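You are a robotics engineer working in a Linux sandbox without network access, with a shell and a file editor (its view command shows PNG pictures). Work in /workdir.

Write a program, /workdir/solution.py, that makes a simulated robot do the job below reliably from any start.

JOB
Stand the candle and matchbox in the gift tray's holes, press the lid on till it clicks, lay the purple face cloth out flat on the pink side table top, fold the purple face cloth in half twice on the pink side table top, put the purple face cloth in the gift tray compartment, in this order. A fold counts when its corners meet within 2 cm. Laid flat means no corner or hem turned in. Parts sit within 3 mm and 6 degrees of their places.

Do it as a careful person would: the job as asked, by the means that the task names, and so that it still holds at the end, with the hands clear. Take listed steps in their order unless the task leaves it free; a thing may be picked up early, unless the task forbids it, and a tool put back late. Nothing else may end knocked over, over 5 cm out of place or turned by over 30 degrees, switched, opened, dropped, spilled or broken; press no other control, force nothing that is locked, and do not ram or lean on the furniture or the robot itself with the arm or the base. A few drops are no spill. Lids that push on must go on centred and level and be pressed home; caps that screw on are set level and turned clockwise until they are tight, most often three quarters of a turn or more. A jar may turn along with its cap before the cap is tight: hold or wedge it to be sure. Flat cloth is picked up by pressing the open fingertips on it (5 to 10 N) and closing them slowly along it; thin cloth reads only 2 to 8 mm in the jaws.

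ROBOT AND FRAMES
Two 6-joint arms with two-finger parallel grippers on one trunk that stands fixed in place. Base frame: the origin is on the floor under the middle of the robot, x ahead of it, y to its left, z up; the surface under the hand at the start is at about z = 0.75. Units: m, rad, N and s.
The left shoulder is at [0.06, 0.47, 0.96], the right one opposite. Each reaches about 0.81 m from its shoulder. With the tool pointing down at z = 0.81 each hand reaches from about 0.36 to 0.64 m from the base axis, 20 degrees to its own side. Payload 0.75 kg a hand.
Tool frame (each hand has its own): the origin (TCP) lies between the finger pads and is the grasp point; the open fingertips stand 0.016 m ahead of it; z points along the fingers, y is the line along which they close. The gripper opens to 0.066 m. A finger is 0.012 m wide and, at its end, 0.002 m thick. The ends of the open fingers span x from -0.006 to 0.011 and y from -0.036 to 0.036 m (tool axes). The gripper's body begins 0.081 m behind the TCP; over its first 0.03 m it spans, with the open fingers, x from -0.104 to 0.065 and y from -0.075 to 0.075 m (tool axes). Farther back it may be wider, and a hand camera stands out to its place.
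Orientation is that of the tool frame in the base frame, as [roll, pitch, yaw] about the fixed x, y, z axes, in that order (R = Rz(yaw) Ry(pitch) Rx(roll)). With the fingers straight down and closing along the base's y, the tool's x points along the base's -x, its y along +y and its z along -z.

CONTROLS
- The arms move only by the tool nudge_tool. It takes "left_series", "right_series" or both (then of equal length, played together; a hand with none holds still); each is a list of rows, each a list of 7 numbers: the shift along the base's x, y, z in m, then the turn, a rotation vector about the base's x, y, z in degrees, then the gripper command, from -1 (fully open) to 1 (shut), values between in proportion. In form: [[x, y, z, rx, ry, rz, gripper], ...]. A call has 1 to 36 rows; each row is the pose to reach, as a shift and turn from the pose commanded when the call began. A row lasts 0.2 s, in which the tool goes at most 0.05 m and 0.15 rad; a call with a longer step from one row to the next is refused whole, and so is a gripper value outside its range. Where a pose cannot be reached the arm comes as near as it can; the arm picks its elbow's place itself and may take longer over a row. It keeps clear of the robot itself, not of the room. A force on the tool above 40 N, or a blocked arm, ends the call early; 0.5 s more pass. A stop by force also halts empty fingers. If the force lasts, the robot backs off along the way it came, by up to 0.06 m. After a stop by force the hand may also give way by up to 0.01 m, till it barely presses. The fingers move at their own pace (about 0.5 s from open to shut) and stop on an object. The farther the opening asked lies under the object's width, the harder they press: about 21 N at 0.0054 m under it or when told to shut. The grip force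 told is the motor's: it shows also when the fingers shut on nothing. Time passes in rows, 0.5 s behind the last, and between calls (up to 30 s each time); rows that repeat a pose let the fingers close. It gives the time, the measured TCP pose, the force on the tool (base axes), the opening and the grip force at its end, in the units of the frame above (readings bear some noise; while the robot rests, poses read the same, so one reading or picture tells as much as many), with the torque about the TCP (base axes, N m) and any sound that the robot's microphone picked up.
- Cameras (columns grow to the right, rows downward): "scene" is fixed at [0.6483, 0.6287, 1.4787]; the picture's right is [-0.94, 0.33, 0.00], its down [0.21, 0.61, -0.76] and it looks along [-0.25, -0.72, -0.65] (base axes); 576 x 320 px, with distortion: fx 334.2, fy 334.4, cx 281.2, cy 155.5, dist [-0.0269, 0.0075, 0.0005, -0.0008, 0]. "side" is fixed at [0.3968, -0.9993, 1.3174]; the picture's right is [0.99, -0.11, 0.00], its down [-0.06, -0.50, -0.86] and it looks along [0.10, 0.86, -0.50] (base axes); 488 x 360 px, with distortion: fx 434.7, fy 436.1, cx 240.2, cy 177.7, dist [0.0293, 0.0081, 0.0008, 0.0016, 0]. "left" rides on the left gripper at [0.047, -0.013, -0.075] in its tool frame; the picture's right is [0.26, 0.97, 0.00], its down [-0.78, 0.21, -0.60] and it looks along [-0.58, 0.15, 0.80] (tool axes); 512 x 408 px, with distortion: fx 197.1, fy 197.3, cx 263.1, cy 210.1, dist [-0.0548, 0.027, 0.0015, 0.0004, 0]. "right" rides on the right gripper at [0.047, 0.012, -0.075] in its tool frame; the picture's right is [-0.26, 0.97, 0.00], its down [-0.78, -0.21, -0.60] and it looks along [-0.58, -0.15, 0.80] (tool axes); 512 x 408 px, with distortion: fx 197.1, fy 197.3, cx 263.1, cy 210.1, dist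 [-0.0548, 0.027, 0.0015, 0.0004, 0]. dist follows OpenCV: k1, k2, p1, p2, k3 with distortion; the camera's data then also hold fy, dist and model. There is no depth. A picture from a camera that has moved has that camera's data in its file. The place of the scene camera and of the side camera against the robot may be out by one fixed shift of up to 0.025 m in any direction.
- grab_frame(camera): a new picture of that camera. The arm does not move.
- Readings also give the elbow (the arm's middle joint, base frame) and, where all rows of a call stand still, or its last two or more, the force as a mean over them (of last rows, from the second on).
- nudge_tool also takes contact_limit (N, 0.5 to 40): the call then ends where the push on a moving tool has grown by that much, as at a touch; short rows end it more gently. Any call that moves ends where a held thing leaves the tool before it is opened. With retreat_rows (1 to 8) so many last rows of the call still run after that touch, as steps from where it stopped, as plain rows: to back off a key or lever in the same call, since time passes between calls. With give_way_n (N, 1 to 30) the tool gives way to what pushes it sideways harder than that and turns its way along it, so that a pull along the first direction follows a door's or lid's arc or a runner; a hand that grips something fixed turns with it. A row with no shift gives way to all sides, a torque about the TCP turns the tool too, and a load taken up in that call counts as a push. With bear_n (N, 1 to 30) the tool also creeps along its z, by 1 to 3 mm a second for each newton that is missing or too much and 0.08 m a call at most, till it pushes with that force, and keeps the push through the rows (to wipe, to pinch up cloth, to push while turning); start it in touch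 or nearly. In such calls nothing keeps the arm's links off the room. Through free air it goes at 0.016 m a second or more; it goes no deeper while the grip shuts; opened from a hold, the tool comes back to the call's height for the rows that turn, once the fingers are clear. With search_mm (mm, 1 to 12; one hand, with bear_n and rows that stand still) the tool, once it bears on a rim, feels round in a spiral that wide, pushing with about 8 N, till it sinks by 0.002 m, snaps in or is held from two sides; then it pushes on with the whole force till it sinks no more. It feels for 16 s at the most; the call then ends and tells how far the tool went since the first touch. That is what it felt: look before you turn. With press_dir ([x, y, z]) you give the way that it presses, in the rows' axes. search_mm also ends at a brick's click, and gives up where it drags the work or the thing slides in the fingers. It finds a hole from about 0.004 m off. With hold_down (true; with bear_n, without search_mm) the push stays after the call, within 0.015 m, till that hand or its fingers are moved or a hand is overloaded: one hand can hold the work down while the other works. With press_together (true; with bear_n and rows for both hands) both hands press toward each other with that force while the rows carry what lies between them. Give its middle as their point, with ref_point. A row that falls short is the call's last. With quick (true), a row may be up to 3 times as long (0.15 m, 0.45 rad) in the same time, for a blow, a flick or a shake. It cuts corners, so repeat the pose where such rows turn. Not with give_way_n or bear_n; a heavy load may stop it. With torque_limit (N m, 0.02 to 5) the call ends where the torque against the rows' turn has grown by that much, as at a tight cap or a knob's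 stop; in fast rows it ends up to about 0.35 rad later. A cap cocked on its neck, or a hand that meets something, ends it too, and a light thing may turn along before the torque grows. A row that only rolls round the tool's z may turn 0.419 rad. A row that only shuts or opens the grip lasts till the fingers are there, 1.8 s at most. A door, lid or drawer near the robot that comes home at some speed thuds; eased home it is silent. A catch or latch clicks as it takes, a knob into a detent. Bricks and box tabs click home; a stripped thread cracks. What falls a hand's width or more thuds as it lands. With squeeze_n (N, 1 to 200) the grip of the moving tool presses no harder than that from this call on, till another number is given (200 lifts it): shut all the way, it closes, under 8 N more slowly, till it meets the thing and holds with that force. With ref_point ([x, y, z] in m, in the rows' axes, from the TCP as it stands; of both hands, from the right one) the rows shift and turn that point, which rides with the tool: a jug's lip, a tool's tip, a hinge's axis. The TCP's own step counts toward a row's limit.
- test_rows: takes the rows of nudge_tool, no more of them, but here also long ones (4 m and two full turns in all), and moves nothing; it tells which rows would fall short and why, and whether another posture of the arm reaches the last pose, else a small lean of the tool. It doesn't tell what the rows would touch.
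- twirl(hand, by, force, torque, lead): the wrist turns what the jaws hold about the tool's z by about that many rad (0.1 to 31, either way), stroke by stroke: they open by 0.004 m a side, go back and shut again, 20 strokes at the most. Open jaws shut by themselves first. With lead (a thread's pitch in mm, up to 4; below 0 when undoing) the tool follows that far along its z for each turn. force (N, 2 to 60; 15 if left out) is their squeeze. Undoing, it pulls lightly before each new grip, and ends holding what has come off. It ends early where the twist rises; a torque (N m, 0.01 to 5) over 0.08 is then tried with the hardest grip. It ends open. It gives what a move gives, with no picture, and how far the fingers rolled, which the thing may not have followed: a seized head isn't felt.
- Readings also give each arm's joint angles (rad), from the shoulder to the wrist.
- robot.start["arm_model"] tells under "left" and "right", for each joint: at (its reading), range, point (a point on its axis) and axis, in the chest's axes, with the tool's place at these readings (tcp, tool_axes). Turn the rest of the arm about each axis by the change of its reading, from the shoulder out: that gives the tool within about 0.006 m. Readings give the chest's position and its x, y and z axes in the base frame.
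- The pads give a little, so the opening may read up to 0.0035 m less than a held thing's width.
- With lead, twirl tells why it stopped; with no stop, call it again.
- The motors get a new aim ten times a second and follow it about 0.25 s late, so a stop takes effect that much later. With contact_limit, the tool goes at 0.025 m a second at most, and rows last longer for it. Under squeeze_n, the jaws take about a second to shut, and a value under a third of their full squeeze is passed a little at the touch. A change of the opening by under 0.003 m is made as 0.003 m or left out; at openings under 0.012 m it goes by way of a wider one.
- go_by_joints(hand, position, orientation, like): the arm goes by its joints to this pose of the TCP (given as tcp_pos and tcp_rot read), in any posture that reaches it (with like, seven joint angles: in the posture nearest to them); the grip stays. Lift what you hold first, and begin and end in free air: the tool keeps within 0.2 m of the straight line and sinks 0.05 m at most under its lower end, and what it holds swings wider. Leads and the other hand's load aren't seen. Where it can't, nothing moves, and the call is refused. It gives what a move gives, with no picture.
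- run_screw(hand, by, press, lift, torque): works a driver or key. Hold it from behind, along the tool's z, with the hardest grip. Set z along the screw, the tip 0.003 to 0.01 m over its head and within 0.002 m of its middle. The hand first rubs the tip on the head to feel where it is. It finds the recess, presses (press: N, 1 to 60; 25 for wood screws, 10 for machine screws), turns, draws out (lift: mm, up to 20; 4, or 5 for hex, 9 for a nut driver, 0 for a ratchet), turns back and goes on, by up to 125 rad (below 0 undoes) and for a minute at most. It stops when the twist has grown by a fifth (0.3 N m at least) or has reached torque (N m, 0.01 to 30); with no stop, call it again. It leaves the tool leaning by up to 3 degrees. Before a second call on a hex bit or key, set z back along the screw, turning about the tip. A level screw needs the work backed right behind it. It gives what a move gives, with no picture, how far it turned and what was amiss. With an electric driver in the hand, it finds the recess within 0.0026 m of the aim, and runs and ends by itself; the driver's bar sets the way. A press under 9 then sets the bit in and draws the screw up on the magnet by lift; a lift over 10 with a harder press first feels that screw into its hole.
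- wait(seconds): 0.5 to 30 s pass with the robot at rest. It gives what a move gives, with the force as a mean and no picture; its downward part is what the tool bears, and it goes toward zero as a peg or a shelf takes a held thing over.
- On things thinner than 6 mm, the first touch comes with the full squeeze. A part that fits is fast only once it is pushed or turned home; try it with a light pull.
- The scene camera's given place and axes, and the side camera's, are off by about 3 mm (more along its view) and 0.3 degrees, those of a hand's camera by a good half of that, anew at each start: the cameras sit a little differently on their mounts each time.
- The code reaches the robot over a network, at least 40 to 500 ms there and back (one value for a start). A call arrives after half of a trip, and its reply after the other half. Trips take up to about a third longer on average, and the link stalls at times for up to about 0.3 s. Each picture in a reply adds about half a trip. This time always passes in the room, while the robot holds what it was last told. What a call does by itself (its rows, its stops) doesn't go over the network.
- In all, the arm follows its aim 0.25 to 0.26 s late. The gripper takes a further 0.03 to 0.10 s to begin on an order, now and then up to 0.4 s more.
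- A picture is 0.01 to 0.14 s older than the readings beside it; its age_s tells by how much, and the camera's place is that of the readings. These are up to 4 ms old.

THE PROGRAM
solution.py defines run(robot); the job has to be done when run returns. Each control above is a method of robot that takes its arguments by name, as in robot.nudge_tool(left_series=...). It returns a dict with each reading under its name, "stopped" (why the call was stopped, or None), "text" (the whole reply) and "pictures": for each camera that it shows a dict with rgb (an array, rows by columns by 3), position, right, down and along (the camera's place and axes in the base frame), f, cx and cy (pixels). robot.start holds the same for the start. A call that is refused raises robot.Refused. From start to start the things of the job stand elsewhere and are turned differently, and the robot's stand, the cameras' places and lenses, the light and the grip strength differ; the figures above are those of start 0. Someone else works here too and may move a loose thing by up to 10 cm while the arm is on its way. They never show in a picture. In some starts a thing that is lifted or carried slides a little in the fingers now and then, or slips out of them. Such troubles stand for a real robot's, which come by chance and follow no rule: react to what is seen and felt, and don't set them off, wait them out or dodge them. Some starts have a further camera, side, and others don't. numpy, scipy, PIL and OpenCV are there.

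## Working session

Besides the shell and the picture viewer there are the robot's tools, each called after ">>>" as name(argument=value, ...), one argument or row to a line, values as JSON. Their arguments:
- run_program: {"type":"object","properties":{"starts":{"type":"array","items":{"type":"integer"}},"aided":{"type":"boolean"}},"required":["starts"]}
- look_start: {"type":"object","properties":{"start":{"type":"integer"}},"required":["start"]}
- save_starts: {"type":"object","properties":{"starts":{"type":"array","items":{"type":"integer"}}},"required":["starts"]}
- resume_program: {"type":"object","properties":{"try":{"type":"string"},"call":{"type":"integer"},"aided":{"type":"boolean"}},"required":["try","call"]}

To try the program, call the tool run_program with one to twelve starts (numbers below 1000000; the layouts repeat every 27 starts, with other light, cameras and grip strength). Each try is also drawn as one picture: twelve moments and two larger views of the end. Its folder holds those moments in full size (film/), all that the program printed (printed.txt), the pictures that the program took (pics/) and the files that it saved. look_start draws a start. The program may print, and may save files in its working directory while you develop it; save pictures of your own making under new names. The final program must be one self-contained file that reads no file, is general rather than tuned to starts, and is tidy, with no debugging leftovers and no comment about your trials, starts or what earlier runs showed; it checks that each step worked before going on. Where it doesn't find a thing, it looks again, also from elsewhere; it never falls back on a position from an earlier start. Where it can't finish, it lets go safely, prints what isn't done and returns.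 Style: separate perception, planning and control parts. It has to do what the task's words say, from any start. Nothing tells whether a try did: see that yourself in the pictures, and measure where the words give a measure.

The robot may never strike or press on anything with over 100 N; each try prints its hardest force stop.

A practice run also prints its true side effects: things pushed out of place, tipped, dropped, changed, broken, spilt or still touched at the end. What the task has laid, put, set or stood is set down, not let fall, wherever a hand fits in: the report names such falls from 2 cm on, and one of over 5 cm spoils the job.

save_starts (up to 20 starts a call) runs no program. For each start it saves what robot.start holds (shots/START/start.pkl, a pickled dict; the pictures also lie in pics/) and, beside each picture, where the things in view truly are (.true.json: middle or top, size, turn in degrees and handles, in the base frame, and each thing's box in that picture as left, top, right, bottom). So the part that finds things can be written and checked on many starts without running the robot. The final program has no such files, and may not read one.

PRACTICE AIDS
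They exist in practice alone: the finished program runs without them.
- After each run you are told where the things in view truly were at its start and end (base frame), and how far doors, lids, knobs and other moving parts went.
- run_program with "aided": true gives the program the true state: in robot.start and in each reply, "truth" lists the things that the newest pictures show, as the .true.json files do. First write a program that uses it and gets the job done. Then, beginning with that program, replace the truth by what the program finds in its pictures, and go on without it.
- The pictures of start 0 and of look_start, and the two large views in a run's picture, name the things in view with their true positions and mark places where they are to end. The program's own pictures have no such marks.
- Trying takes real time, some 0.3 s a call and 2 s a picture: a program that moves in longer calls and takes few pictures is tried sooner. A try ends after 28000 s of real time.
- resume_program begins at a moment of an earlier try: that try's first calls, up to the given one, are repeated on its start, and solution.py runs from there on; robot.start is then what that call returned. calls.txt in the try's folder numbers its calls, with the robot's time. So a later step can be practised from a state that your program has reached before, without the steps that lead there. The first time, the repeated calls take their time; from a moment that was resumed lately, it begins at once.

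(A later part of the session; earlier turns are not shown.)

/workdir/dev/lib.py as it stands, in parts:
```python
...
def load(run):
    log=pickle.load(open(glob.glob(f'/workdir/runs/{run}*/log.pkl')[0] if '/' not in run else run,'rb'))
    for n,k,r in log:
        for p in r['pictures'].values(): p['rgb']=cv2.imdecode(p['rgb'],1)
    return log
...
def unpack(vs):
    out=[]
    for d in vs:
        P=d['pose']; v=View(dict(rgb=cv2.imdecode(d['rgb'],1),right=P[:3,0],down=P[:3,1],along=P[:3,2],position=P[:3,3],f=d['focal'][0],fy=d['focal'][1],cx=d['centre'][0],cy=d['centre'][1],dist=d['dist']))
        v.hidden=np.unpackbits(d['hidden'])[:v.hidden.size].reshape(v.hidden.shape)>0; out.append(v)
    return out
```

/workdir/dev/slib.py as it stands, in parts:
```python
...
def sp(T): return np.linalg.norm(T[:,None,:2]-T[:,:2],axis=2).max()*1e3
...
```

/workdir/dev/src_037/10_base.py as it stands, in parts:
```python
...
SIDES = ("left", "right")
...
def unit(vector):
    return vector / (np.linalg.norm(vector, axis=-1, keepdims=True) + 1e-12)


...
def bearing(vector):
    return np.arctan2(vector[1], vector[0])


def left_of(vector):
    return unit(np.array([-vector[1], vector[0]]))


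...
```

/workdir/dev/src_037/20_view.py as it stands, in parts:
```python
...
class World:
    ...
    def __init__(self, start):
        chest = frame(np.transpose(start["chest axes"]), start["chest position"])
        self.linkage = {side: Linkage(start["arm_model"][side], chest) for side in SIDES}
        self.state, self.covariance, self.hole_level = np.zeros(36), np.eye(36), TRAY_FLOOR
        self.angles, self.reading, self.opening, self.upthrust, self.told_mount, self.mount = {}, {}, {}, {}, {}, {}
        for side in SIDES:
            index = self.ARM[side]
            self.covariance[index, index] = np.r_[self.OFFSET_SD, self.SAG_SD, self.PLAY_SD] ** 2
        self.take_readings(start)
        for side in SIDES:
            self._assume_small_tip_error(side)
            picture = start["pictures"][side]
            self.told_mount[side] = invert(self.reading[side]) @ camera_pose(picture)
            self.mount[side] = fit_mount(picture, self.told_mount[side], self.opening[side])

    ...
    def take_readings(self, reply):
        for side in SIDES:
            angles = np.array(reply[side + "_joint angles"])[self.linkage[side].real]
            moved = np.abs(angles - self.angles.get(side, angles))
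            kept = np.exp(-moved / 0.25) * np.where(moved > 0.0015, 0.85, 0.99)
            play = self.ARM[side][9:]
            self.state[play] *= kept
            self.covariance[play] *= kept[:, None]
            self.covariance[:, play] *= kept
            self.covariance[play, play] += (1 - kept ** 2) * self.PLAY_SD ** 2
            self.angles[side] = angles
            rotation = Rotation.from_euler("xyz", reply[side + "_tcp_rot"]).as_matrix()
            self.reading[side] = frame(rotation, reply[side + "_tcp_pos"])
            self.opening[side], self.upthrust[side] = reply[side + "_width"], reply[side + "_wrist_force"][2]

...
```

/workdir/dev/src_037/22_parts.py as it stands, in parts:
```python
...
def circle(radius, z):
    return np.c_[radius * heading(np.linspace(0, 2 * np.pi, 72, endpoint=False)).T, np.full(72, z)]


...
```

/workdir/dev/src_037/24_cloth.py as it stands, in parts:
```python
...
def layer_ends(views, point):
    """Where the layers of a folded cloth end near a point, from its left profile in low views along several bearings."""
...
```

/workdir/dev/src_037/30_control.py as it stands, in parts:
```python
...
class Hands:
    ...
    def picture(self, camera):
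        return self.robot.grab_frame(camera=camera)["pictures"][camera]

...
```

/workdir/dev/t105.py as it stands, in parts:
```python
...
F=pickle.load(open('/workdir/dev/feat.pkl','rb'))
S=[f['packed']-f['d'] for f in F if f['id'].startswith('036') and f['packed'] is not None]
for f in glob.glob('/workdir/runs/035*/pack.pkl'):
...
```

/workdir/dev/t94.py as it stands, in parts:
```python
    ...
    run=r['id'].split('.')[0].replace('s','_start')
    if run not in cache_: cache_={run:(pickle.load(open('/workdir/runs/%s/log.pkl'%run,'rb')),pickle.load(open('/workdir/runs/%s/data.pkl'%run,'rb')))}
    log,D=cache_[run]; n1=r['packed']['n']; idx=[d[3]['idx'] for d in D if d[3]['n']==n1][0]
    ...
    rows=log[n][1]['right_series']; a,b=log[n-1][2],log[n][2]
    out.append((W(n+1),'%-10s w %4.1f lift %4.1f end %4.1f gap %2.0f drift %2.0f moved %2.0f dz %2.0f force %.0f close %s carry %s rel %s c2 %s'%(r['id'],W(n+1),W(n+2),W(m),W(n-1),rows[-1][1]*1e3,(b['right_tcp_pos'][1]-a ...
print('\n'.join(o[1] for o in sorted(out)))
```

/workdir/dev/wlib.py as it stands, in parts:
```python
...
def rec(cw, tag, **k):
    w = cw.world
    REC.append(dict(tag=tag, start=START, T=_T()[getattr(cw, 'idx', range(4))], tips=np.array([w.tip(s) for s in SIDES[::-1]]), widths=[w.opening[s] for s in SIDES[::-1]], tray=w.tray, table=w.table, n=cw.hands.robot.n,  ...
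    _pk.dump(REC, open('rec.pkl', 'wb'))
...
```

```bash
cd /workdir; time python3 dev/t87.py folds3.pkl 037 2>&1 | tail -2; cat > dev/t110.py <<'E'
# within-start repeatability of the fold errors
import glob,re,numpy as np,json,sys
S={}
for f in sorted(glob.glob('/workdir/runs/0*/trace.txt')):
    run=f.split('/')[-2]
    if run[:3] not in sys.argv[1:]: continue
    first=None
    for l in open(f):
        if l.startswith('R first'):
            m=re.findall(r'\[[^\]]*\]',l); first=None if 'NO' in l else sum(map(json.loads,m),[])
        if l.startswith('R second') and first is not None and 'NO' not in l:
            s=json.loads(re.findall(r'\[[^\]]*\]',l)[0]); S.setdefault(run,[]).append(first+s)
A=[];B=[]
means={r:np.mean(sum([v for k,v in S.items() if k[:3]==r],[]),0) for r in sys.argv[1:]}
for r,m in means.items(): print(r,m.round(1), sum(len(v) for k,v in S.items() if k[:3]==r))
for k,v in S.items():
    v=np.array(v)-means[k[:3]]
    for a,b in zip(v,v[1:]): A.append(a);B.append(b)
A=np.array(A);B=np.array(B); print(len(A))
names='Rx Ry Lx Ly c0x c0y c1x c1y c3x c3y'.split()
F=np.array([np.array(v[0])-means[k[:3]] for k,v in S.items()])
for i,n in enumerate(names): print(n,'sd first %.1f'%F[:,i].std(),'slope %.2f'%(A[:,i]@B[:,i]/(A[:,i]@A[:,i])),'sdB %.1f'%np.sqrt((B[:,i]**2).mean()),'after .5: %.1f'%np.sqrt(((B[:,i]-0.5*A[:,i])**2).mean()))
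E
python3 dev/t110.py 029 030 036 037; ls runs | cut -c1-3 | uniq -c | tail -12 | tr '\n' ' '
```

```text
27
     10 026       8 027       4 028      12 029      12 030       3 031      12 032       6 033       3 034       6 035      12 036      12 037 
real	0m8.096s
user	0m13.254s
sys	0m0.992s
Traceback (most recent call last):
  File "/workdir/dev/t110.py", line 12, in <module>
    s=json.loads(re.findall(r'\[[^\]]*\]',l)[0]); S.setdefault(run,[]).append(first+s)
                 ~~~~~~~~~~~~~~~~~~~~~~~~~~~^^^
IndexError: list index out of range
```

```bash
cd /workdir; sed -i "s/if l.startswith('R second') and first is not None and 'NO' not in l:/if l.startswith('R second') and first is not None and 'NO' not in l and '[' in l:/" dev/t110.py; python3 dev/t110.py 030 036 037;  python3 dev/t110.py 026 027 029 030 036 037 | tail -11; grep -h "R second" runs/029*/trace.txt | head -3
```

```text
030 [-0.5 11.8 -1.3  0.3 -1.7  8.2 -4.5  0.4  0.2  0.4] 13
036 [ 0.8 12.9 -2.2 -0.3  1.4  5.7 -0.6 -5.8  0.1 -0.3] 32
037 [ 7.8 14.1 -0.4  1.8  2.4  7.7 -6.7  1.8  0.8  2.8] 27
39
Rx sd first 6.8 slope 0.04 sdB 7.3 after .5: 8.3
Ry sd first 5.3 slope 0.00 sdB 5.9 after .5: 6.7
Lx sd first 3.8 slope -0.07 sdB 5.5 after .5: 6.1
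Ly sd first 2.8 slope 0.18 sdB 4.0 after .5: 4.1
c0x sd first 4.7 slope -0.03 sdB 5.9 after .5: 6.8
c0y sd first 6.8 slope -0.06 sdB 6.1 after .5: 7.3
c1x sd first 6.1 slope 0.08 sdB 7.7 after .5: 8.4
c1y sd first 8.1 slope -0.07 sdB 12.5 after .5: 14.6
c3x sd first 3.3 slope -0.13 sdB 5.4 after .5: 6.1
c3y sd first 2.7 slope -0.18 sdB 3.7 after .5: 4.3
026 [ -6.1  -3.9   0.1 -12.2  -3.1  -4.3   9.1] 41
027 nan 0
029 nan 0
030 [-0.5 11.8 -1.3  0.3 -1.7  8.2 -4.5  0.4  0.2  0.4] 13
036 [ 0.8 12.9 -2.2 -0.3  1.4  5.7 -0.6 -5.8  0.1 -0.3] 32
037 [ 7.8 14.1 -0.4  1.8  2.4  7.7 -6.7  1.8  0.8  2.8] 27
R second  9
R second  13
R second  18
numpy/_core/fromnumeric.py:3860: RuntimeWarning: Mean of empty slice.
  return _methods._mean(a, axis=axis, dtype=dtype,
numpy/_core/_methods.py:144: RuntimeWarning: invalid value encountered in scalar divide
  ret = ret.dtype.type(ret / rcount)
Traceback (most recent call last):
  File "/workdir/dev/t110.py", line 19, in <module>
    A=np.array(A);B=np.array(B); print(len(A))
ValueError: setting an array element with a sequence. The requested array has an inhomogeneous shape after 1 dimensions. The detected shape was (70,) + inhomogeneous part.
```

```bash
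cd /workdir; cat dev/t104.py | head -40; cat dev/slib.py | head -40; cat > dev/t111.py <<'E'
exec(open('/workdir/dev/slib.py').read())
R=sum([pickle.load(open(f,'rb')) for f in sorted(glob.glob('/workdir/dev/folds*.pkl'))],[])
bad=[]
for r in R:
    V=unpack(r['views']); e=layer_ends(V,r['box'][2]); T=r['T']
    est=sp(e) if len(e)>1 else 99
    if sp(T)-est>3.5 and est<16: bad.append(r); print(r['id'],'true %.0f est %.0f'%(sp(T),est),((T[[2,3,0,1]]-np.r_[r['box'][2],0.75])*1e3).round().astype(int).tolist(),'\n     ',((e[np.argsort(e[:,2])]-np.r_[r['box'][2],0.75])*1e3).round().astype(int).tolist())
print(len(R),len(bad))
pickle.dump(bad,open('/tmp/bad.pkl','wb'))
E
python3 dev/t111.py
```

```text
exec(open('/workdir/dev/slib.py').read())
R=sum([pickle.load(open(f,'rb')) for f in sorted(glob.glob('/workdir/dev/folds*.pkl'))],[]); F=pickle.load(open('/workdir/dev/feat.pkl','rb'))
for r,f in zip(R,F):
    X,P=tips(unpack(r['views']),r['box'][2],thr=0.12); f['X']=X*1e3; f['Tz']=(r['T'][:,2]-0.75)*1e3; f['Trel']=(r['T'][:,:2]-r['box'][2])*1e3
pickle.dump(F,open('/workdir/dev/feat.pkl','wb'))
for f in F[-32::2]:
    T=f['Trel']-f['Trel'].mean(0); X=f['X'].copy(); X[:,:2]-=X[:,:2].mean(0)
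    print(f['id'],' '.join('%d,%d@%d'%(*np.round(T[k]),f['Tz'][k]) for k in (2,3,0,1)),' | ',' '.join('%d,%d@%d'%tuple(np.round(x)) for x in X))
exec(open('/workdir/dev/lib.py').read())
import os
def side_data(pat):
    out=[]
    for tag,vs,near,c in load_data(pat):
        if tag.endswith('side') and 'box' in c and np.shape(c['box'])==(4,2):
            out.append((tag.split()[0][4:]+'.'+tag.split()[2],unpack(vs),c['box'][2],np.array(c['own_corners'])[c['idx']],c))
    return out
def plane(v,point,cell=0.0005):
    out=left_of(point-v.pose[:2,3]); u=np.arange(0.03,-0.045,-cell); z=np.arange(0.052,-0.012,-cell)
    G=at_height(point+u[None,:,None]*out)+z[:,None,None]*UP
    return v.project(G).astype(np.float32),u,z,out
def onplane(v,point,P):
    e=v.pose[:3,3]; f=unit(point-e[:2]); t=((point-e[:2])@f)/((P[:,:2]-e[:2])@f); Q=e+(P-e)*t[:,None]
    return np.c_[(Q[:,:2]-point)@left_of(f),Q[:,2]-0.75]
def sp(T): return np.linalg.norm(T[:,None,:2]-T[:,:2],axis=2).max()*1e3
def profile(view,point,thr=0.16):
    uv,u,z,out=plane(view,point); red,blue=(sample(view.colour[k],uv) for k in (0,1))
    m=blobs(grown(shrunk((blue>thr)&(blue>red-0.04),1),1),100)[0]
    return np.where(m.any(1),u[m.argmax(1)],-0.06)[::-1],z[::-1],out,m
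def tips(V,point,lam=1.0,win=9,thr=0.16,sm=1.0,look=4):
    P=[profile(v,point,thr) for v in V]; U=np.array([p[0] for p in P]); z=P[0][1]; N=np.array([p[2] for p in P])
    S=gaussian_filter1d(U.mean(0),sm); rows=[]
    for sign in (1,-1):
        f=S+sign*lam*z; rows+=[r-sign*3 for r in np.flatnonzero((f==maximum_filter1d(f,win))&(S>S.max()-0.032)) if 3<r<len(z)-4]
    rows=np.array(sorted(rows)); W=maximum_filter1d(U,look+1,axis=1)[:,rows]
    X=np.linalg.lstsq(N,W,rcond=None)[0].T
    return np.c_[X,z[rows]],P
029s67.31 true 19 est 15 [[-1, -11, 3], [-4, -15, 9], [-2, -11, 14], [4, -29, 28]] 
      [[-4, -5, 2], [-4, -5, 2], [-5, -5, 13], [-5, -5, 13], [1, -19, 26], [1, -19, 26]]
029s69.7 true 21 est 16 [[-4, -8, 3], [-10, -8, 12], [-4, -14, 15], [4, -24, 26]] 
      [[-7, 10, 4], [-7, 10, 4], [-6, 4, 17], [0, -4, 28], [0, -4, 28]]
029s69.18 true 12 est 8 [[0, -17, 3], [-5, -12, 8], [6, -14, 17], [2, -22, 23]] 
      [[-5, 5, 6], [-5, 5, 9], [2, 5, 18], [2, 5, 19], [-2, -2, 26]]
029s70.32 true 17 est 13 [[1, -13, 3], [-2, -12, 9], [5, -1, 17], [-9, -10, 20]] 
      [[0, -8, 8], [4, 4, 20], [4, 4, 20]]
029s72.7 true 15 est 9 [[-1, -5, 3], [-7, -4, 13], [7, -8, 10], [3, -15, 21]] 
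      [[-3, 9, 7], [6, 6, 17], [6, 6, 18], [1, 1, 25]]
029s73.29 true 16 est 12 [[-4, 6, 7], [-5, 7, 13], [-3, 5, 18], [0, -8, 26]] 
      [[-4, 6, 7], [-4, 5, 19], [-1, -6, 26]]
029s74.19 true 16 est 7 [[2, -4, 8], [2, -9, 13], [-4, -6, 27], [3, -20, 27]] 
      [[-2, 4, 8], [-2, 4, 9], [-2, -1, 14], [-7, 4, 26]]
029s76.18 true 19 est 14 [[-12, 1, 3], [-18, 7, 8], [-14, 3, 15], [-5, -7, 19]] 
      [[-9, 2, 7], [-9, 2, 8], [-8, 0, 18], [0, -8, 23]]
029s76.30 true 15 est 12 [[-7, 6, 5], [-4, 6, 12], [-2, 3, 21], [-6, -9, 24]] 
      [[-2, 5, 6], [1, 5, 13], [3, 3, 22], [3, 3, 22], [-2, -6, 26]]
029s77.25 true 11 est 6 [[1, 3, 4], [-2, 4, 9], [6, -4, 13], [0, -4, 20]] 
      [[2, 6, 4], [1, 0, 24]]
029s78.27 true 28 est 14 [[-4, -21, 3], [-6, -22, 9], [5, -11, 20], [-22, -3, 18]] 
      [[-8, -15, 6], [0, -3, 19], [0, -3, 20]]
030s81.8 true 30 est 11 [[10, -29, 5], [13, -27, 10], [4, 0, 4], [5, -13, 22]] 
      [[-2, 0, 4], [-2, 0, 5], [-2, -11, 23]]
030s82.24 true 10 est 3 [[-1, -1, 3], [-7, -3, 9], [-1, -1, 14], [3, -1, 20]] 
      [[-2, 5, 5], [-2, 5, 5], [-3, 6, 16], [0, 6, 22], [0, 6, 22]]
030s87.8 true 11 est 7 [[11, -6, 6], [3, 2, 9], [4, 1, 15], [2, -2, 21]] 
      [[8, -4, 7], [1, -3, 21]]
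030s90.8 true 21 est 9 [[3, -12, 8], [4, -14, 14], [-9, -2, 22], [4, -18, 22]] 
      [[3, -12, 7], [-4, -6, 21]]
036s110.6 true 15 est 12 [[6, -7, 3], [12, -7, 9], [11, -2, 14], [5, -16, 29]] 
      [[0, -2, 6], [5, 4, 15], [5, 4, 16], [0, -7, 28]]
036s111.7 true 16 est 13 [[-2, -13, 4], [0, -15, 9], [-3, 1, 7], [4, -10, 20]] 
      [[-3, 6, 12], [-2, 4, 13], [3, -4, 24], [4, -5, 25]]
036s112.16 true 18 est 12 [[-4, -11, 3], [-7, -7, 8], [6, -4, 17], [-11, -9, 20]] 
      [[-8, 2, 7], [3, 5, 19], [3, 5, 19], [3, 5, 20]]
036s115.13 true 14 est 9 [[-2, -8, 3], [4, -10, 7], [-4, -1, 8], [0, -14, 27]] 
      [[-1, -11, 6], [0, -4, 11], [-3, -5, 16], [-1, -13, 26], [0, -13, 27]]
036s115.42 true 19 est 13 [[1, -14, 3], [2, -12, 12], [-7, 1, 14], [1, -16, 20]] 
      [[-1, -12, 7], [-4, -1, 14], [-4, -1, 15], [0, -13, 24]]
036s115.50 true 18 est 14 [[-5, -3, 7], [-3, -7, 12], [-6, 0, 14], [3, -16, 23]] 
      [[-5, -2, 5], [-6, -1, 15], [1, -13, 23], [1, -13, 25]]
036s118.18 true 20 est 14 [[0, -1, 3], [0, -5, 10], [-8, 3, 11], [2, -14, 17]] 
      [[1, -1, 5], [-2, 0, 13], [3, -13, 24]]
036s119.6 true 24 est 8 [[2, -27, 6], [1, -26, 11], [-4, -4, 3], [-2, -13, 18]] 
      [[-1, -2, 6], [0, -10, 21]]
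036s84.17 true 16 est 13 [[2, -16, 4], [1, -13, 10], [6, 0, 20], [-1, -8, 26]] 
      [[-4, -6, 10], [4, 5, 22], [4, 5, 22], [-3, -1, 28]]
036s84.27 true 15 est 7 [[1, -1, 3], [-9, 3, 8], [2, 1, 9], [3, -6, 17]] 
      [[-1, 4, 7], [0, 6, 14], [0, 6, 14], [1, 0, 23], [1, 0, 23]]
037s122.36 true 30 est 10 [[-1, -5, 3], [2, 1, 10], [8, -2, 20], [-21, 4, 19]] 
      [[-8, -13, 0], [-4, -8, 6], [-4, -8, 7], [2, -10, 16], [2, -10, 17]]
037s122.68 true 20 est 14 [[17, -18, 3], [14, -19, 8], [13, -4, 8], [5, -2, 16]] 
      [[6, -18, 5], [5, -11, 10], [-4, -8, 18]]
037s126.6 true 14 est 10 [[4, -8, 4], [1, -8, 9], [-4, -4, 16], [2, -17, 20]] 
      [[5, 1, 8], [-1, 3, 17], [2, -7, 24]]
037s129.6 true 19 est 14 [[4, -24, 3], [7, -20, 8], [9, -6, 13], [-4, -16, 21]] 
      [[-2, -9, 9], [5, 3, 15], [5, 3, 16]]
037s130.14 true 14 est 7 [[-15, 5, 3], [-1, 2, 3], [-1, 4, 10], [-6, -2, 23]] 
      [[3, 1, 8], [3, 2, 15], [1, 2, 19], [-3, -1, 26]]
104 30
```

```bash
cd /workdir; cat > dev/t112.py <<'E'
exec(open('/workdir/dev/slib.py').read())
rows=[]
for f in sorted(sum([glob.glob('/workdir/runs/%s*/rec.pkl'%p) for p in ('029','030','036','037')],[])):
    R=pickle.load(open(f,'rb')); name=f.split('/')[-2].replace('_start','s'); cur={}
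    for r in R:
        if r['tag']=='flat': cur={}
        if r['tag'] not in cur: cur[r['tag']]=r
        if r['tag']=='side' and all(k in cur and cur[k].get('box') is not None for k in ('flat','first','second')): rows.append((name,dict(cur)))
print(len(rows)); pickle.dump(rows,open('/tmp/rows.pkl','wb'))
O=[]
for name,c in rows:
    F,S,K=(c[k]['box'] for k in ('flat','first','second')); TF,TS,TK=(c[k]['T'][:,:2] for k in ('flat','first','second'))
    way=unit(F[1]+F[2]-F[0]-F[3]); w2=left_of(way)
    O.append(np.array([(TS[3]-TS[2])@way,(S[2]-F[2])@way,(TS[2]-TF[2])@way,np.linalg.norm(S[2]-S[3]),(TS[0]-TS[1])@way,(S[1]-F[1])@way,(TS[1]-TF[1])@way,np.linalg.norm(S[1]-S[0]),
      max(TK[0]@w2,TK[1]@w2)-max(TK[2]@w2,TK[3]@w2),(K[2]-S[2])@w2,(TK[2]-TS[2])@w2,np.linalg.norm(K[2]-K[1])])*1e3)
O=np.array(O)
import matplotlib; matplotlib.use('Agg'); import matplotlib.pyplot as P
fig,ax=P.subplots(3,3,figsize=(14,11))
for i in range(3):
    for j in range(3): ax[i,j].plot(O[:,4*i],O[:,4*i+1+j],'.'); ax[i,j].grid(); ax[i,j].set_title(['L','R','2'][i]+[' seen shift',' true base shift',' width'][j])
P.tight_layout(); P.savefig('/tmp/a.png',dpi=75)
E
python3 dev/t112.py
```

```text
105Traceback (most recent call last):
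  File "/workdir/dev/t112.py", line 17, in <module>
    import matplotlib; matplotlib.use('Agg'); import matplotlib.pyplot as P
    ^^^^^^^^^^^^^^^^^
ModuleNotFoundError: No module named 'matplotlib'
```

View /tmp/a.png

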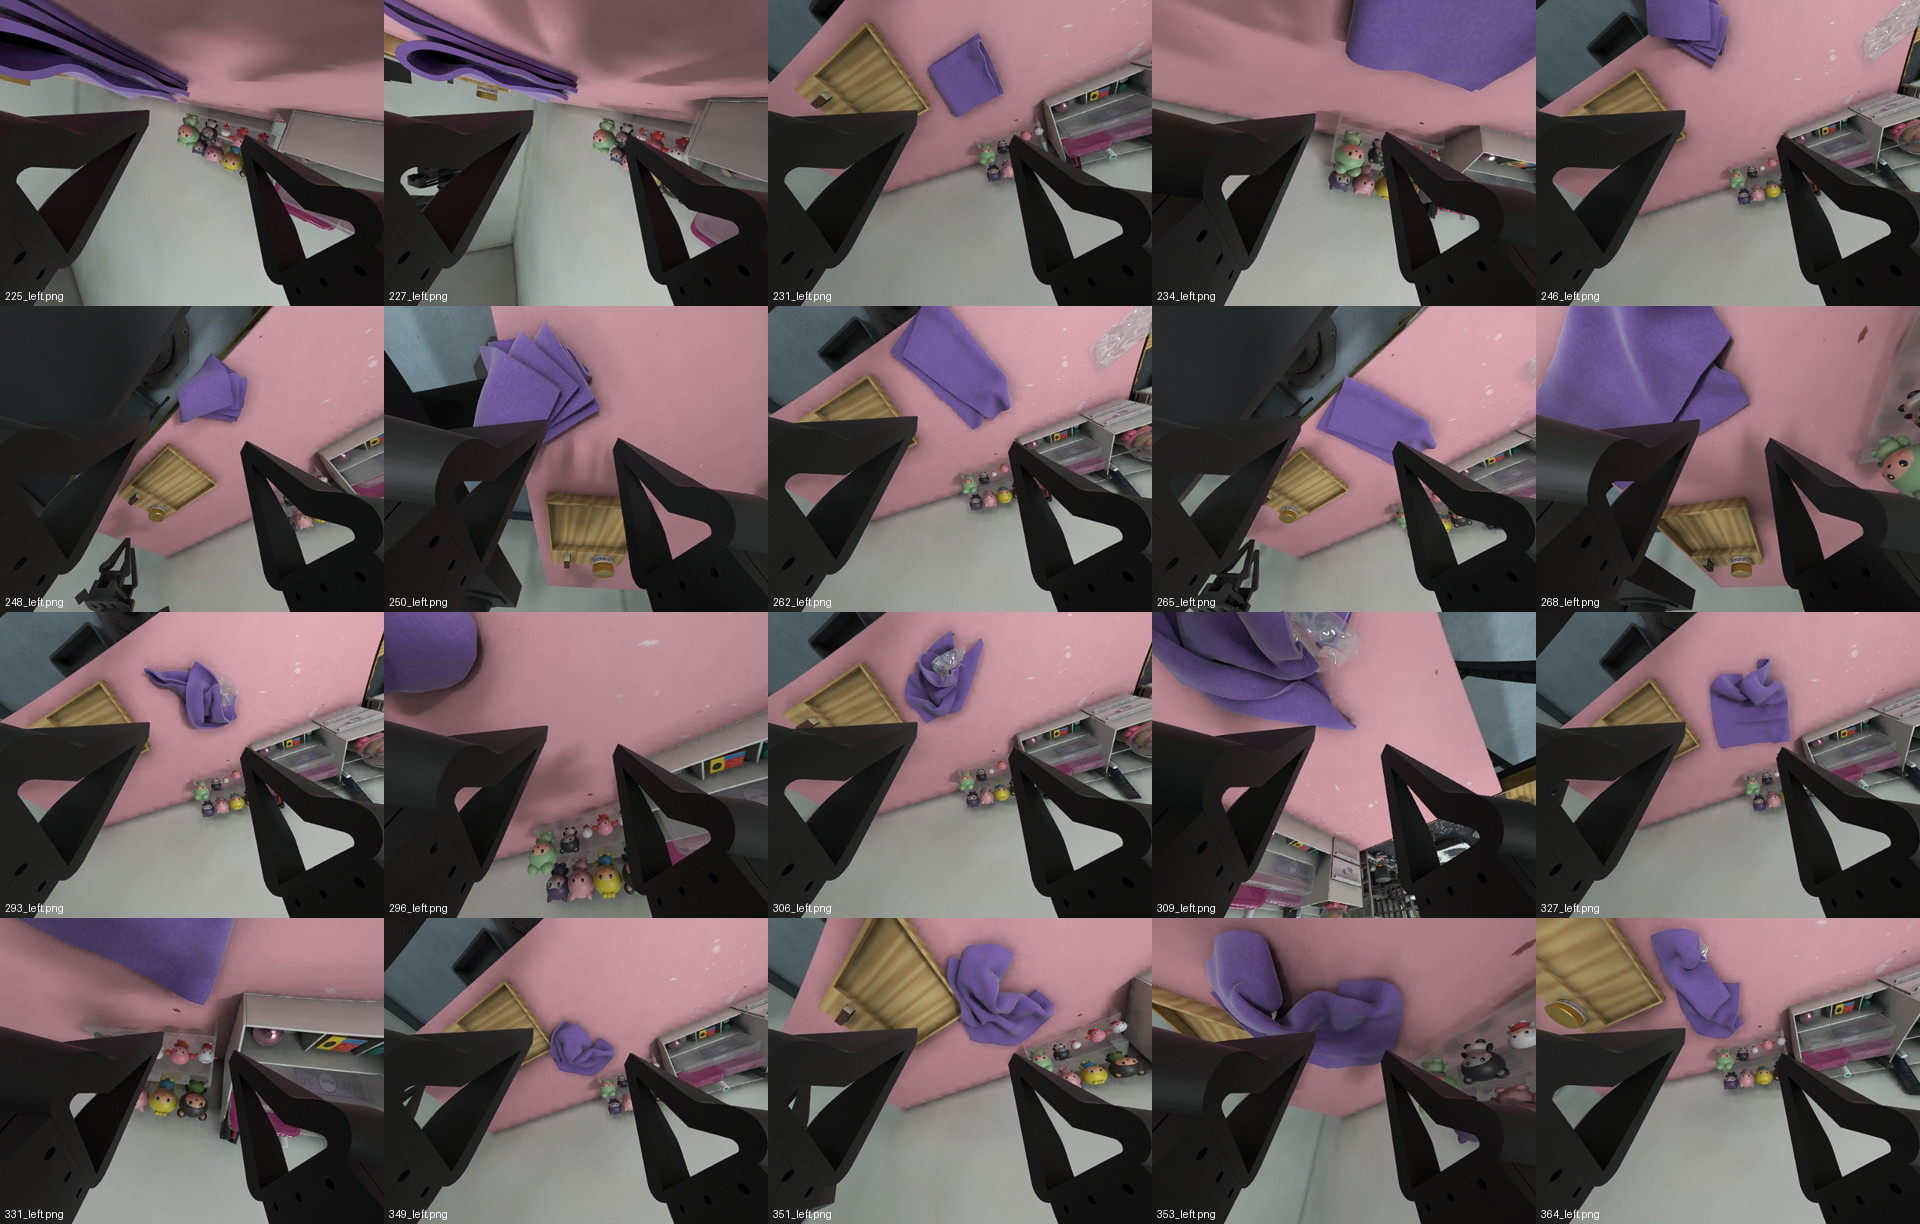

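```bash
cd /workdir; cat > dev/plot.py <<'E'
def scatter(x,y,title,size=330):
    im=np.full((size,size,3),255,np.uint8); lo=np.array([x.min(),y.min()])-1; hi=np.array([x.max(),y.max()])+1
    f=lambda p:tuple(np.int32([25+(p[0]-lo[0])/(hi[0]-lo[0])*(size-35),size-20-(p[1]-lo[1])/(hi[1]-lo[1])*(size-40)]))
    for k in (0,1):
        step=5 if hi[k]-lo[k]<40 else 10
        for v in np.arange(np.ceil(lo[k]/step)*step,hi[k],step):
            a,b=lo.copy(),hi.copy(); a[k]=b[k]=v; cv2.line(im,f(a),f(b),(215,215,215) if v else (120,120,120)); cv2.putText(im,'%d'%v,tuple(np.add(f(a),[-8,13] if k==0 else [-24,4])),0,0.35,(0,0,0))
    for p in zip(x,y): cv2.circle(im,f(p),2,(200,0,0),-1)
    cv2.putText(im,title,(30,12),0,0.45,(0,0,200)); return im
E
python3 - <<'E'
s=open('/workdir/dev/t112.py').read().split('import matplotlib')[0]+"""exec(open('/workdir/dev/plot.py').read())
cv2.imwrite('/tmp/b.png',np.vstack([np.hstack([scatter(O[:,4*i],O[:,4*i+1+j],['L','R','2'][i]+[' seen shift',' true base shift',' width'][j]) for j in range(3)]) for i in range(3)]))
"""
open('/workdir/dev/t112.py','w').write(s)
E
python3 dev/t112.py
```

```text
105
```

View /tmp/b.png

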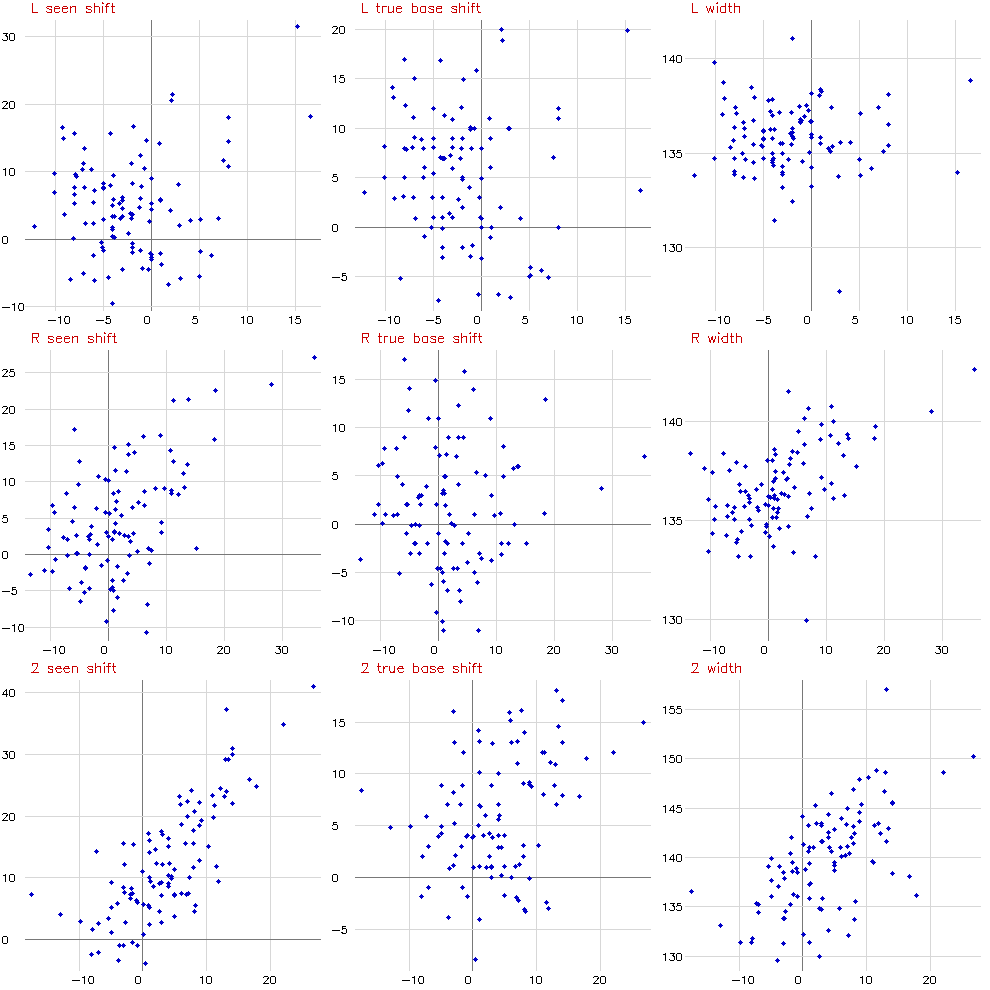

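```bash
cd /workdir; python3 dev/t101.py >/dev/null; python3 dev/t104.py > /dev/null; sed -i "s/f\['id'\].startswith('036') and/f['id'][:3] in ('036','037') and/" dev/t105.py; python3 dev/t105.py | awk '!/^0[0-9][0-9]s/ || ($0 ~ / p (0\.[1-9]|1\.)/)'
```

```text
27 [-1.9  0.6  3.1 -1.7 -1.5  1. ] [1.3 2.6 2.6 3.7 1.6 2.3]
all 104 no check 0.347
   11 pass 0.28 fail 0.096 | pass 0.20 fail 0.022 | pass 0.23 fail 0.045 |
   12 pass 0.35 fail 0.097 | pass 0.24 fail 0.023 | pass 0.28 fail 0.042 |
   13 pass 0.43 fail 0.098 | pass 0.30 fail 0.035 | pass 0.36 fail 0.053 |
   14 pass 0.48 fail 0.122 | pass 0.38 fail 0.058 | pass 0.43 fail 0.070 |
   15 pass 0.50 fail 0.119 | pass 0.47 fail 0.098 | pass 0.55 fail 0.108 |
   16 pass 0.54 fail 0.130 | pass 0.47 fail 0.098 | pass 0.55 fail 0.108 |
030+036 72 no check 0.318
   11 pass 0.26 fail 0.079 | pass 0.24 fail 0.025 | pass 0.26 fail 0.052 |
   12 pass 0.32 fail 0.075 | pass 0.25 fail 0.024 | pass 0.29 fail 0.050 |
   13 pass 0.43 fail 0.085 | pass 0.32 fail 0.030 | pass 0.39 fail 0.055 |
   14 pass 0.49 fail 0.095 | pass 0.36 fail 0.034 | pass 0.43 fail 0.056 |
   15 pass 0.51 fail 0.092 | pass 0.49 fail 0.087 | pass 0.57 fail 0.101 |
   16 pass 0.56 fail 0.098 | pass 0.49 fail 0.087 | pass 0.57 fail 0.101 |
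037s130.14  14 est  7.1 e2  5.5 mis  7.8 far 136 bl  5 p 0.11 [14 -1  9 -7 14 -3]
037s122.68  20 est 13.7 e2  9.0 mis  5.2 far 139 bl  5 p 0.26 [ -4  14 -12  16  -3  -1]
036s84.27   15 est  6.5 e2 10.3 mis  6.7 far 138 bl 15 p 0.56 [  1   2   2  -5 -10   4]
029s69.18   12 est  8.0 e2 12.2 mis  7.7 far 140 bl 12 p 0.26 [ 6  3  2 -5 -5  5]
036s113.15  12 est  8.4 e2 12.8 mis  6.6 far 137 bl 17 p 0.22 [ 2 -4  4 -9 -7 -5]
036s110.6   15 est 11.7 e2 12.8 mis  4.0 far 140 bl  4 p 0.10 [ 5  5 -1 -9  6  0]
029s68.11   14 est 10.9 e2 13.6 mis  5.5 far 142 bl  6 p 0.22 [-7  8 -6 -6 -4  5]
029s72.7    15 est  9.2 e2 13.6 mis  5.5 far 138 bl  3 p 0.53 [  8  -3   4 -10  -6   1]
029s71.9    12 est 10.4 e2 13.6 mis  4.6 far 139 bl  5 p 0.14 [11  2  8 -9 11  0]
036s111.27  13 est 10.5 e2 14.0 mis  7.9 far 141 bl  4 p 0.27 [ -3   2  -1 -10  -3   3]
029s78.16   17 est 14.0 e2 14.0 mis  7.4 far 136 bl 15 p 0.19 [  8 -15  -2  -8   0   0]
037s127.14  12 est 10.0 e2 14.1 mis  7.1 far 140 bl 17 p 0.28 [ 2  4  6 -7 -1  3]
029s76.30   15 est 11.5 e2 14.2 mis  5.0 far 139 bl  4 p 0.39 [  5  -3   1 -15   3   0]
037s122.36  30 est  9.7 e2 14.3 mis  5.9 far 134 bl  4 p 1.00 [  9   3 -20   9   3   6]
037s120.6   15 est 12.5 e2 14.3 mis  4.0 far 142 bl  3 p 0.20 [  1   5  -2 -10   1   0]
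036s118.32  15 est 12.6 e2 14.4 mis  4.3 far 142 bl  5 p 0.29 [ 2  5 -3 -9 -3  5]
036s118.8   14 est 12.1 e2 14.5 mis  4.0 far 141 bl  4 p 0.17 [  8   1   4 -12   5  -3]
030s83.22   14 est 12.5 e2 14.9 mis  4.7 far 142 bl  2 p 0.15 [ 2  6  1 -8  1  1]
036s119.90  18 est 15.2 e2 15.1 mis  5.6 far 143 bl 12 p 0.44 [ -7  10 -14  -7   1   2]
029s76.7    12 est 11.9 e2 15.5 mis 13.9 far 144 bl 16 p 0.25 [ 5  8  9 -3 -3 -1]
0 0 [np.float64(0.34), np.float64(0.35), np.float64(0.34)]
0 2 [np.float64(0.35), np.float64(0.35), np.float64(0.35)]
0 4 [np.float64(0.35), np.float64(0.37), np.float64(0.35)]
2 0 [np.float64(0.38), np.float64(0.41), np.float64(0.41)]
2 2 [np.float64(0.41), np.float64(0.41), np.float64(0.39)]
2 4 [np.float64(0.39), np.float64(0.41), np.float64(0.41)]
4 0 [np.float64(0.41), np.float64(0.42), np.float64(0.44)]
4 2 [np.float64(0.41), np.float64(0.42), np.float64(0.42)]
4 4 [np.float64(0.42), np.float64(0.41), np.float64(0.39)]
```

```bash
cd /workdir; cat > dev/t113.py <<'E'
exec(open('/workdir/dev/slib.py').read())
rows=pickle.load(open('/tmp/rows.pkl','rb')); logs={}; out=[]
for name,c in rows:
    if name[:3]=='029': continue
    if name not in logs:
        logs={name:[(n,k,{a:b for a,b in r.items() if a!='pictures'}) for n,k,r in pickle.load(open('/workdir/runs/%s/log.pkl'%name.replace('s','_start'),'rb'))]}
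    L=logs[name]; n0,n1=c['first closed']['n'],c['first']['n']; F=c['flat']['box']; way=unit(F[1]+F[2]-F[0]-F[3]); B=np.array([way,left_of(way)])
    TF=c['flat']['T']; T0=c['first closed']['T']; TS=c['first']['T']
    own=None
    for i in range(c['flat']['n'],0,-1):
        t=[x for x in L[i][2].get('truth') or [] if 'cloth' in x['name']]
        if t: own=np.array(t[0]['own_corners']); break
    idx=[np.argmin(np.linalg.norm(own-p,axis=1)) for p in TF]
    g=[i for i in range(n0,n1) if L[i][0]=='grab_frame']
    if len(g)<3: continue
    TA=np.array([x for x in L[g[1]][2]['truth'] if 'cloth' in x['name']][0]['own_corners'])[idx]
    pr=[i for i in range(g[1],n1) if L[i][1].get('bear_n')==4]
    d=dict(name=name,B=B,TF=TF,T0=T0,TA=TA,TS=TS,F=F,spots=c['first closed']['spots'],w=c['first closed']['widths'],tips0=c['first closed']['tips'],table=c['flat']['table'],tray=c['flat']['tray'])
    for key,i in (('down',n0-2),('closed',n0),('aim',g[0]-1),('settled',pr[0]-1),('pressed',pr[0]),('opened',pr[1]+1)):
        d[key]={s:dict(p=np.array(L[i][2][s+'_tcp_pos']),R=Rotation.from_euler('xyz',L[i][2][s+'_tcp_rot']).as_matrix(),f=np.array(L[i][2][s+'_wrist_force']),w=L[i][2][s+'_width'],g=L[i][2][s+'_finger_force']) for s in SIDES}
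    out.append(d)
pickle.dump(out,open('/workdir/dev/ff.pkl','wb')); print(len(out))
E
python3 dev/t113.py; cat > dev/t114.py <<'E'
exec(open('/workdir/dev/slib.py').read()); exec(open('/workdir/dev/plot.py').read())
D=pickle.load(open('/workdir/dev/ff.pkl','rb')); side=sys.argv[1]; a,b,k=(0,1,0) if side=='right' else (3,2,1); ax=int(sys.argv[2])
tip=lambda s:s['p']+s['R']@[0,0,0.016]
X={}
for d in D:
    w=d['B'][ax]; e=lambda v:float(v[:2]@w*1e3); S=lambda key:d[key][side]
    f=dict(err=e(d['TS'][a]-d['TS'][b])-(4 if d['name'][:3]=='037' and side=='right' and ax==0 else 0),
      base_before=e(d['TA'][b]-d['TF'][b]),base_after=e(d['TS'][b]-d['TA'][b]),
      flap=e(d['TA'][a]-tip(S('aim'))),flapz=(d['TA'][a][2]-tip(S('aim'))[2])*1e3,
      grabdepth=e(tip(S('closed'))-d['T0'][a]),slide=e(tip(S('closed'))-tip(S('down'))),
      set_base=e(tip(S('settled'))-d['TA'][b]),press=e(tip(S('pressed'))-tip(S('settled'))),opening=e(tip(S('opened'))-tip(S('pressed'))),
      corner_tip=e(d['TS'][a]-tip(S('pressed'))),setz=(tip(S('settled'))[2]-0.75)*1e3,pressz=(tip(S('pressed'))[2]-0.75)*1e3,openz=(tip(S('opened'))[2]-0.75)*1e3,
      w=S('aim')['w']*1e3,far=d['TF'][b][0]*100,lean=np.degrees(np.arccos(-S('pressed')['R'][2,2])),yaw=np.degrees(bearing(d['B'][0])),fz=S('pressed')['f'][2],grip=S('aim')['g'],cornerz=(d['TS'][a][2]-.75)*1e3)
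    for key,v in f.items(): X.setdefault(key,[]).append(v)
X={k:np.array(v) for k,v in X.items()}
for k,v in X.items(): print('%-12s %6.1f %5.1f  r %.2f'%(k,v.mean(),v.std(),np.corrcoef(v,X['err'])[0,1]))
ims=[scatter(v,X['err'],k,300) for k,v in X.items() if k!='err']
cv2.imwrite('/tmp/b.png',np.vstack([np.hstack(ims[i:i+5]) for i in range(0,20,5)]))
E
python3 dev/t114.py right 0
```

```text
31
err             0.6   6.1  r 1.00
base_before    -6.0   3.5  r -0.19
base_after      7.4   5.6  r -0.23
flap           -1.7   2.0  r -0.10
flapz          -0.2   6.8  r -0.13
grabdepth       1.9   2.8  r 0.12
slide          18.0   2.3  r 0.13
set_base      -25.2   5.4  r 0.43
press           2.3   0.7  r 0.08
opening        24.4   2.0  r 0.07
corner_tip     31.7   7.0  r 0.37
setz           15.8   2.7  r -0.16
pressz         12.4   3.8  r 0.03
openz          19.7   4.4  r -0.09
w               4.5   1.0  r -0.10
far            55.5   1.2  r -0.31
lean           36.1   3.8  r -0.24
yaw            -1.1   2.4  r -0.00
fz              4.7   1.7  r -0.28
grip           17.3  12.4  r 0.22
cornerz        19.7   4.1  r -0.08
```

View /tmp/b.png

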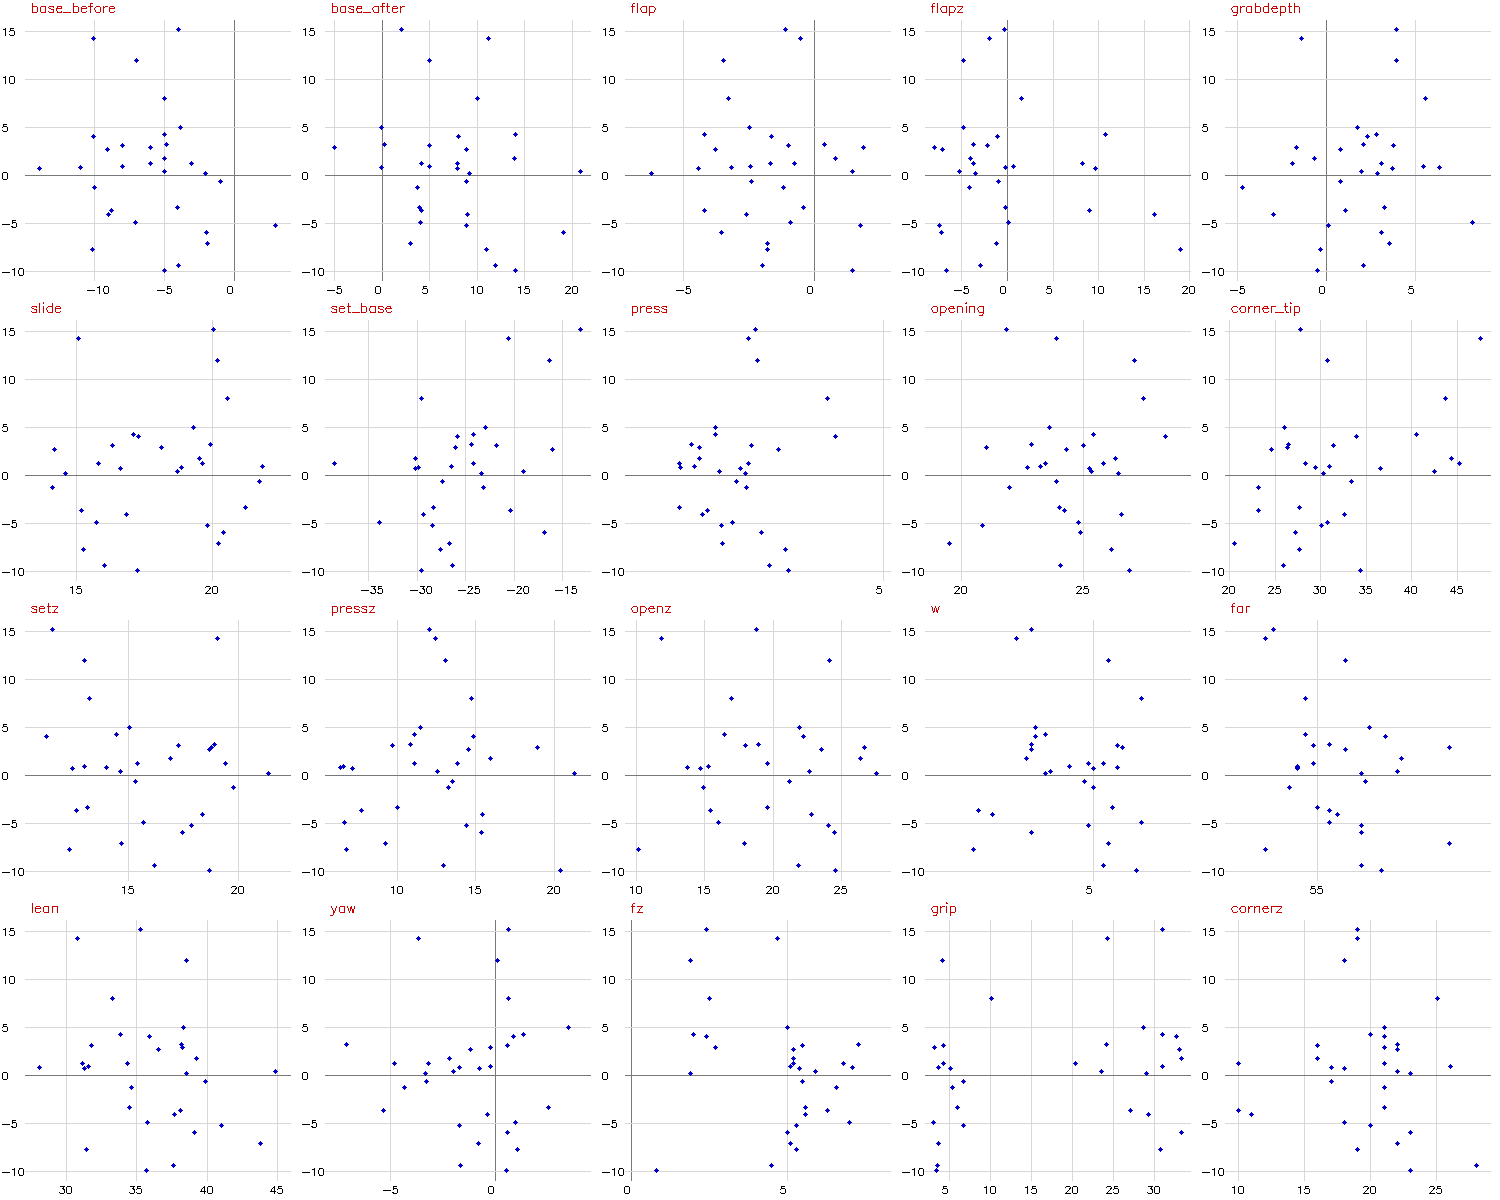

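```bash
cd /workdir; sed -i 's/if len(g)<3: continue/if len(g)<2: continue/' dev/t113.py; python3 dev/t113.py; python3 dev/t114.py left 0 > /tmp/l0;  python3 dev/t114.py left 1 > /tmp/l1; python3 dev/t114.py right 1 >/tmp/r1; python3 dev/t114.py right 0 > /tmp/r0; paste /tmp/r0 <(cut -c13- /tmp/r1) <(cut -c13- /tmp/l0) <(cut -c13- /tmp/l1)
```

```text
72
err             1.5   7.2  r 1.00	   13.2   5.8  r 1.00	   -1.4   5.0  r 1.00	    0.6   3.5  r 1.00
base_before    -5.5   3.3  r 0.05	   -0.6   1.8  r 0.16	   -6.9   2.6  r -0.14	    2.2   1.6  r -0.17
base_after      7.8   4.9  r -0.12	    1.4   2.3  r -0.40	   12.2   5.4  r -0.02	   -1.8   2.5  r -0.44
flap           -1.9   2.0  r -0.16	  -11.3   3.9  r 0.15	   -0.6   1.7  r 0.13	    9.8   3.7  r 0.26
flapz          -0.4   7.6  r -0.11	   -0.4   7.6  r 0.08	    3.7   6.6  r 0.29	    3.7   6.6  r -0.00
grabdepth       1.9   3.2  r -0.01	   11.3   5.3  r -0.14	    1.8   2.5  r -0.06	   -9.8   4.4  r -0.27
slide          18.1   2.1  r 0.19	    5.5   2.5  r 0.31	   22.5   1.4  r 0.10	   -1.0   2.5  r 0.30
set_base      -23.1   5.9  r 0.51	   28.9   5.2  r 0.61	  -20.5   3.7  r 0.36	  -10.8   6.5  r 0.32
press           2.2   0.8  r -0.02	    1.9   0.8  r 0.10	    3.2   1.5  r 0.17	   -1.5   0.9  r -0.22
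opening        24.5   2.2  r 0.08	   -0.6   2.9  r -0.53	   24.8   2.6  r 0.15	   -4.0   3.5  r -0.35
corner_tip     31.7   7.1  r 0.56	  -16.2   4.4  r 0.38	   28.1   5.7  r 0.58	   11.1   5.8  r 0.09
setz           16.3   4.4  r 0.08	   16.3   4.4  r -0.04	   16.7   2.2  r 0.00	   16.7   2.2  r 0.31
pressz         12.8   4.5  r 0.12	   12.8   4.5  r -0.05	   10.2   3.8  r 0.17	   10.2   3.8  r 0.21
openz          20.8   5.1  r 0.07	   20.8   5.1  r -0.12	   14.4   4.4  r 0.09	   14.4   4.4  r 0.20
w               4.5   1.1  r 0.31	    4.5   1.1  r 0.03	    4.4   1.0  r -0.14	    4.4   1.0  r -0.07
far            55.9   1.2  r -0.10	   55.9   1.2  r -0.19	   56.3   1.4  r 0.22	   56.3   1.4  r 0.37
lean           37.3   3.6  r -0.03	   37.3   3.6  r 0.13	   17.3   8.5  r 0.03	   17.3   8.5  r -0.05
yaw            -0.5   2.5  r -0.17	   -0.5   2.5  r -0.11	   -0.5   2.5  r -0.29	   -0.5   2.5  r -0.15
fz              5.0   1.6  r -0.12	    5.0   1.6  r 0.01	    4.9   2.5  r -0.22	    4.9   2.5  r -0.20
grip           18.6  13.1  r -0.13	   18.6  13.1  r -0.10	   18.3  13.2  r 0.22	   18.3  13.2  r 0.16
cornerz        18.7   5.0  r -0.37	   18.7   5.0  r -0.11	   17.3   4.0  r -0.51	   17.3   4.0  r 0.07
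```

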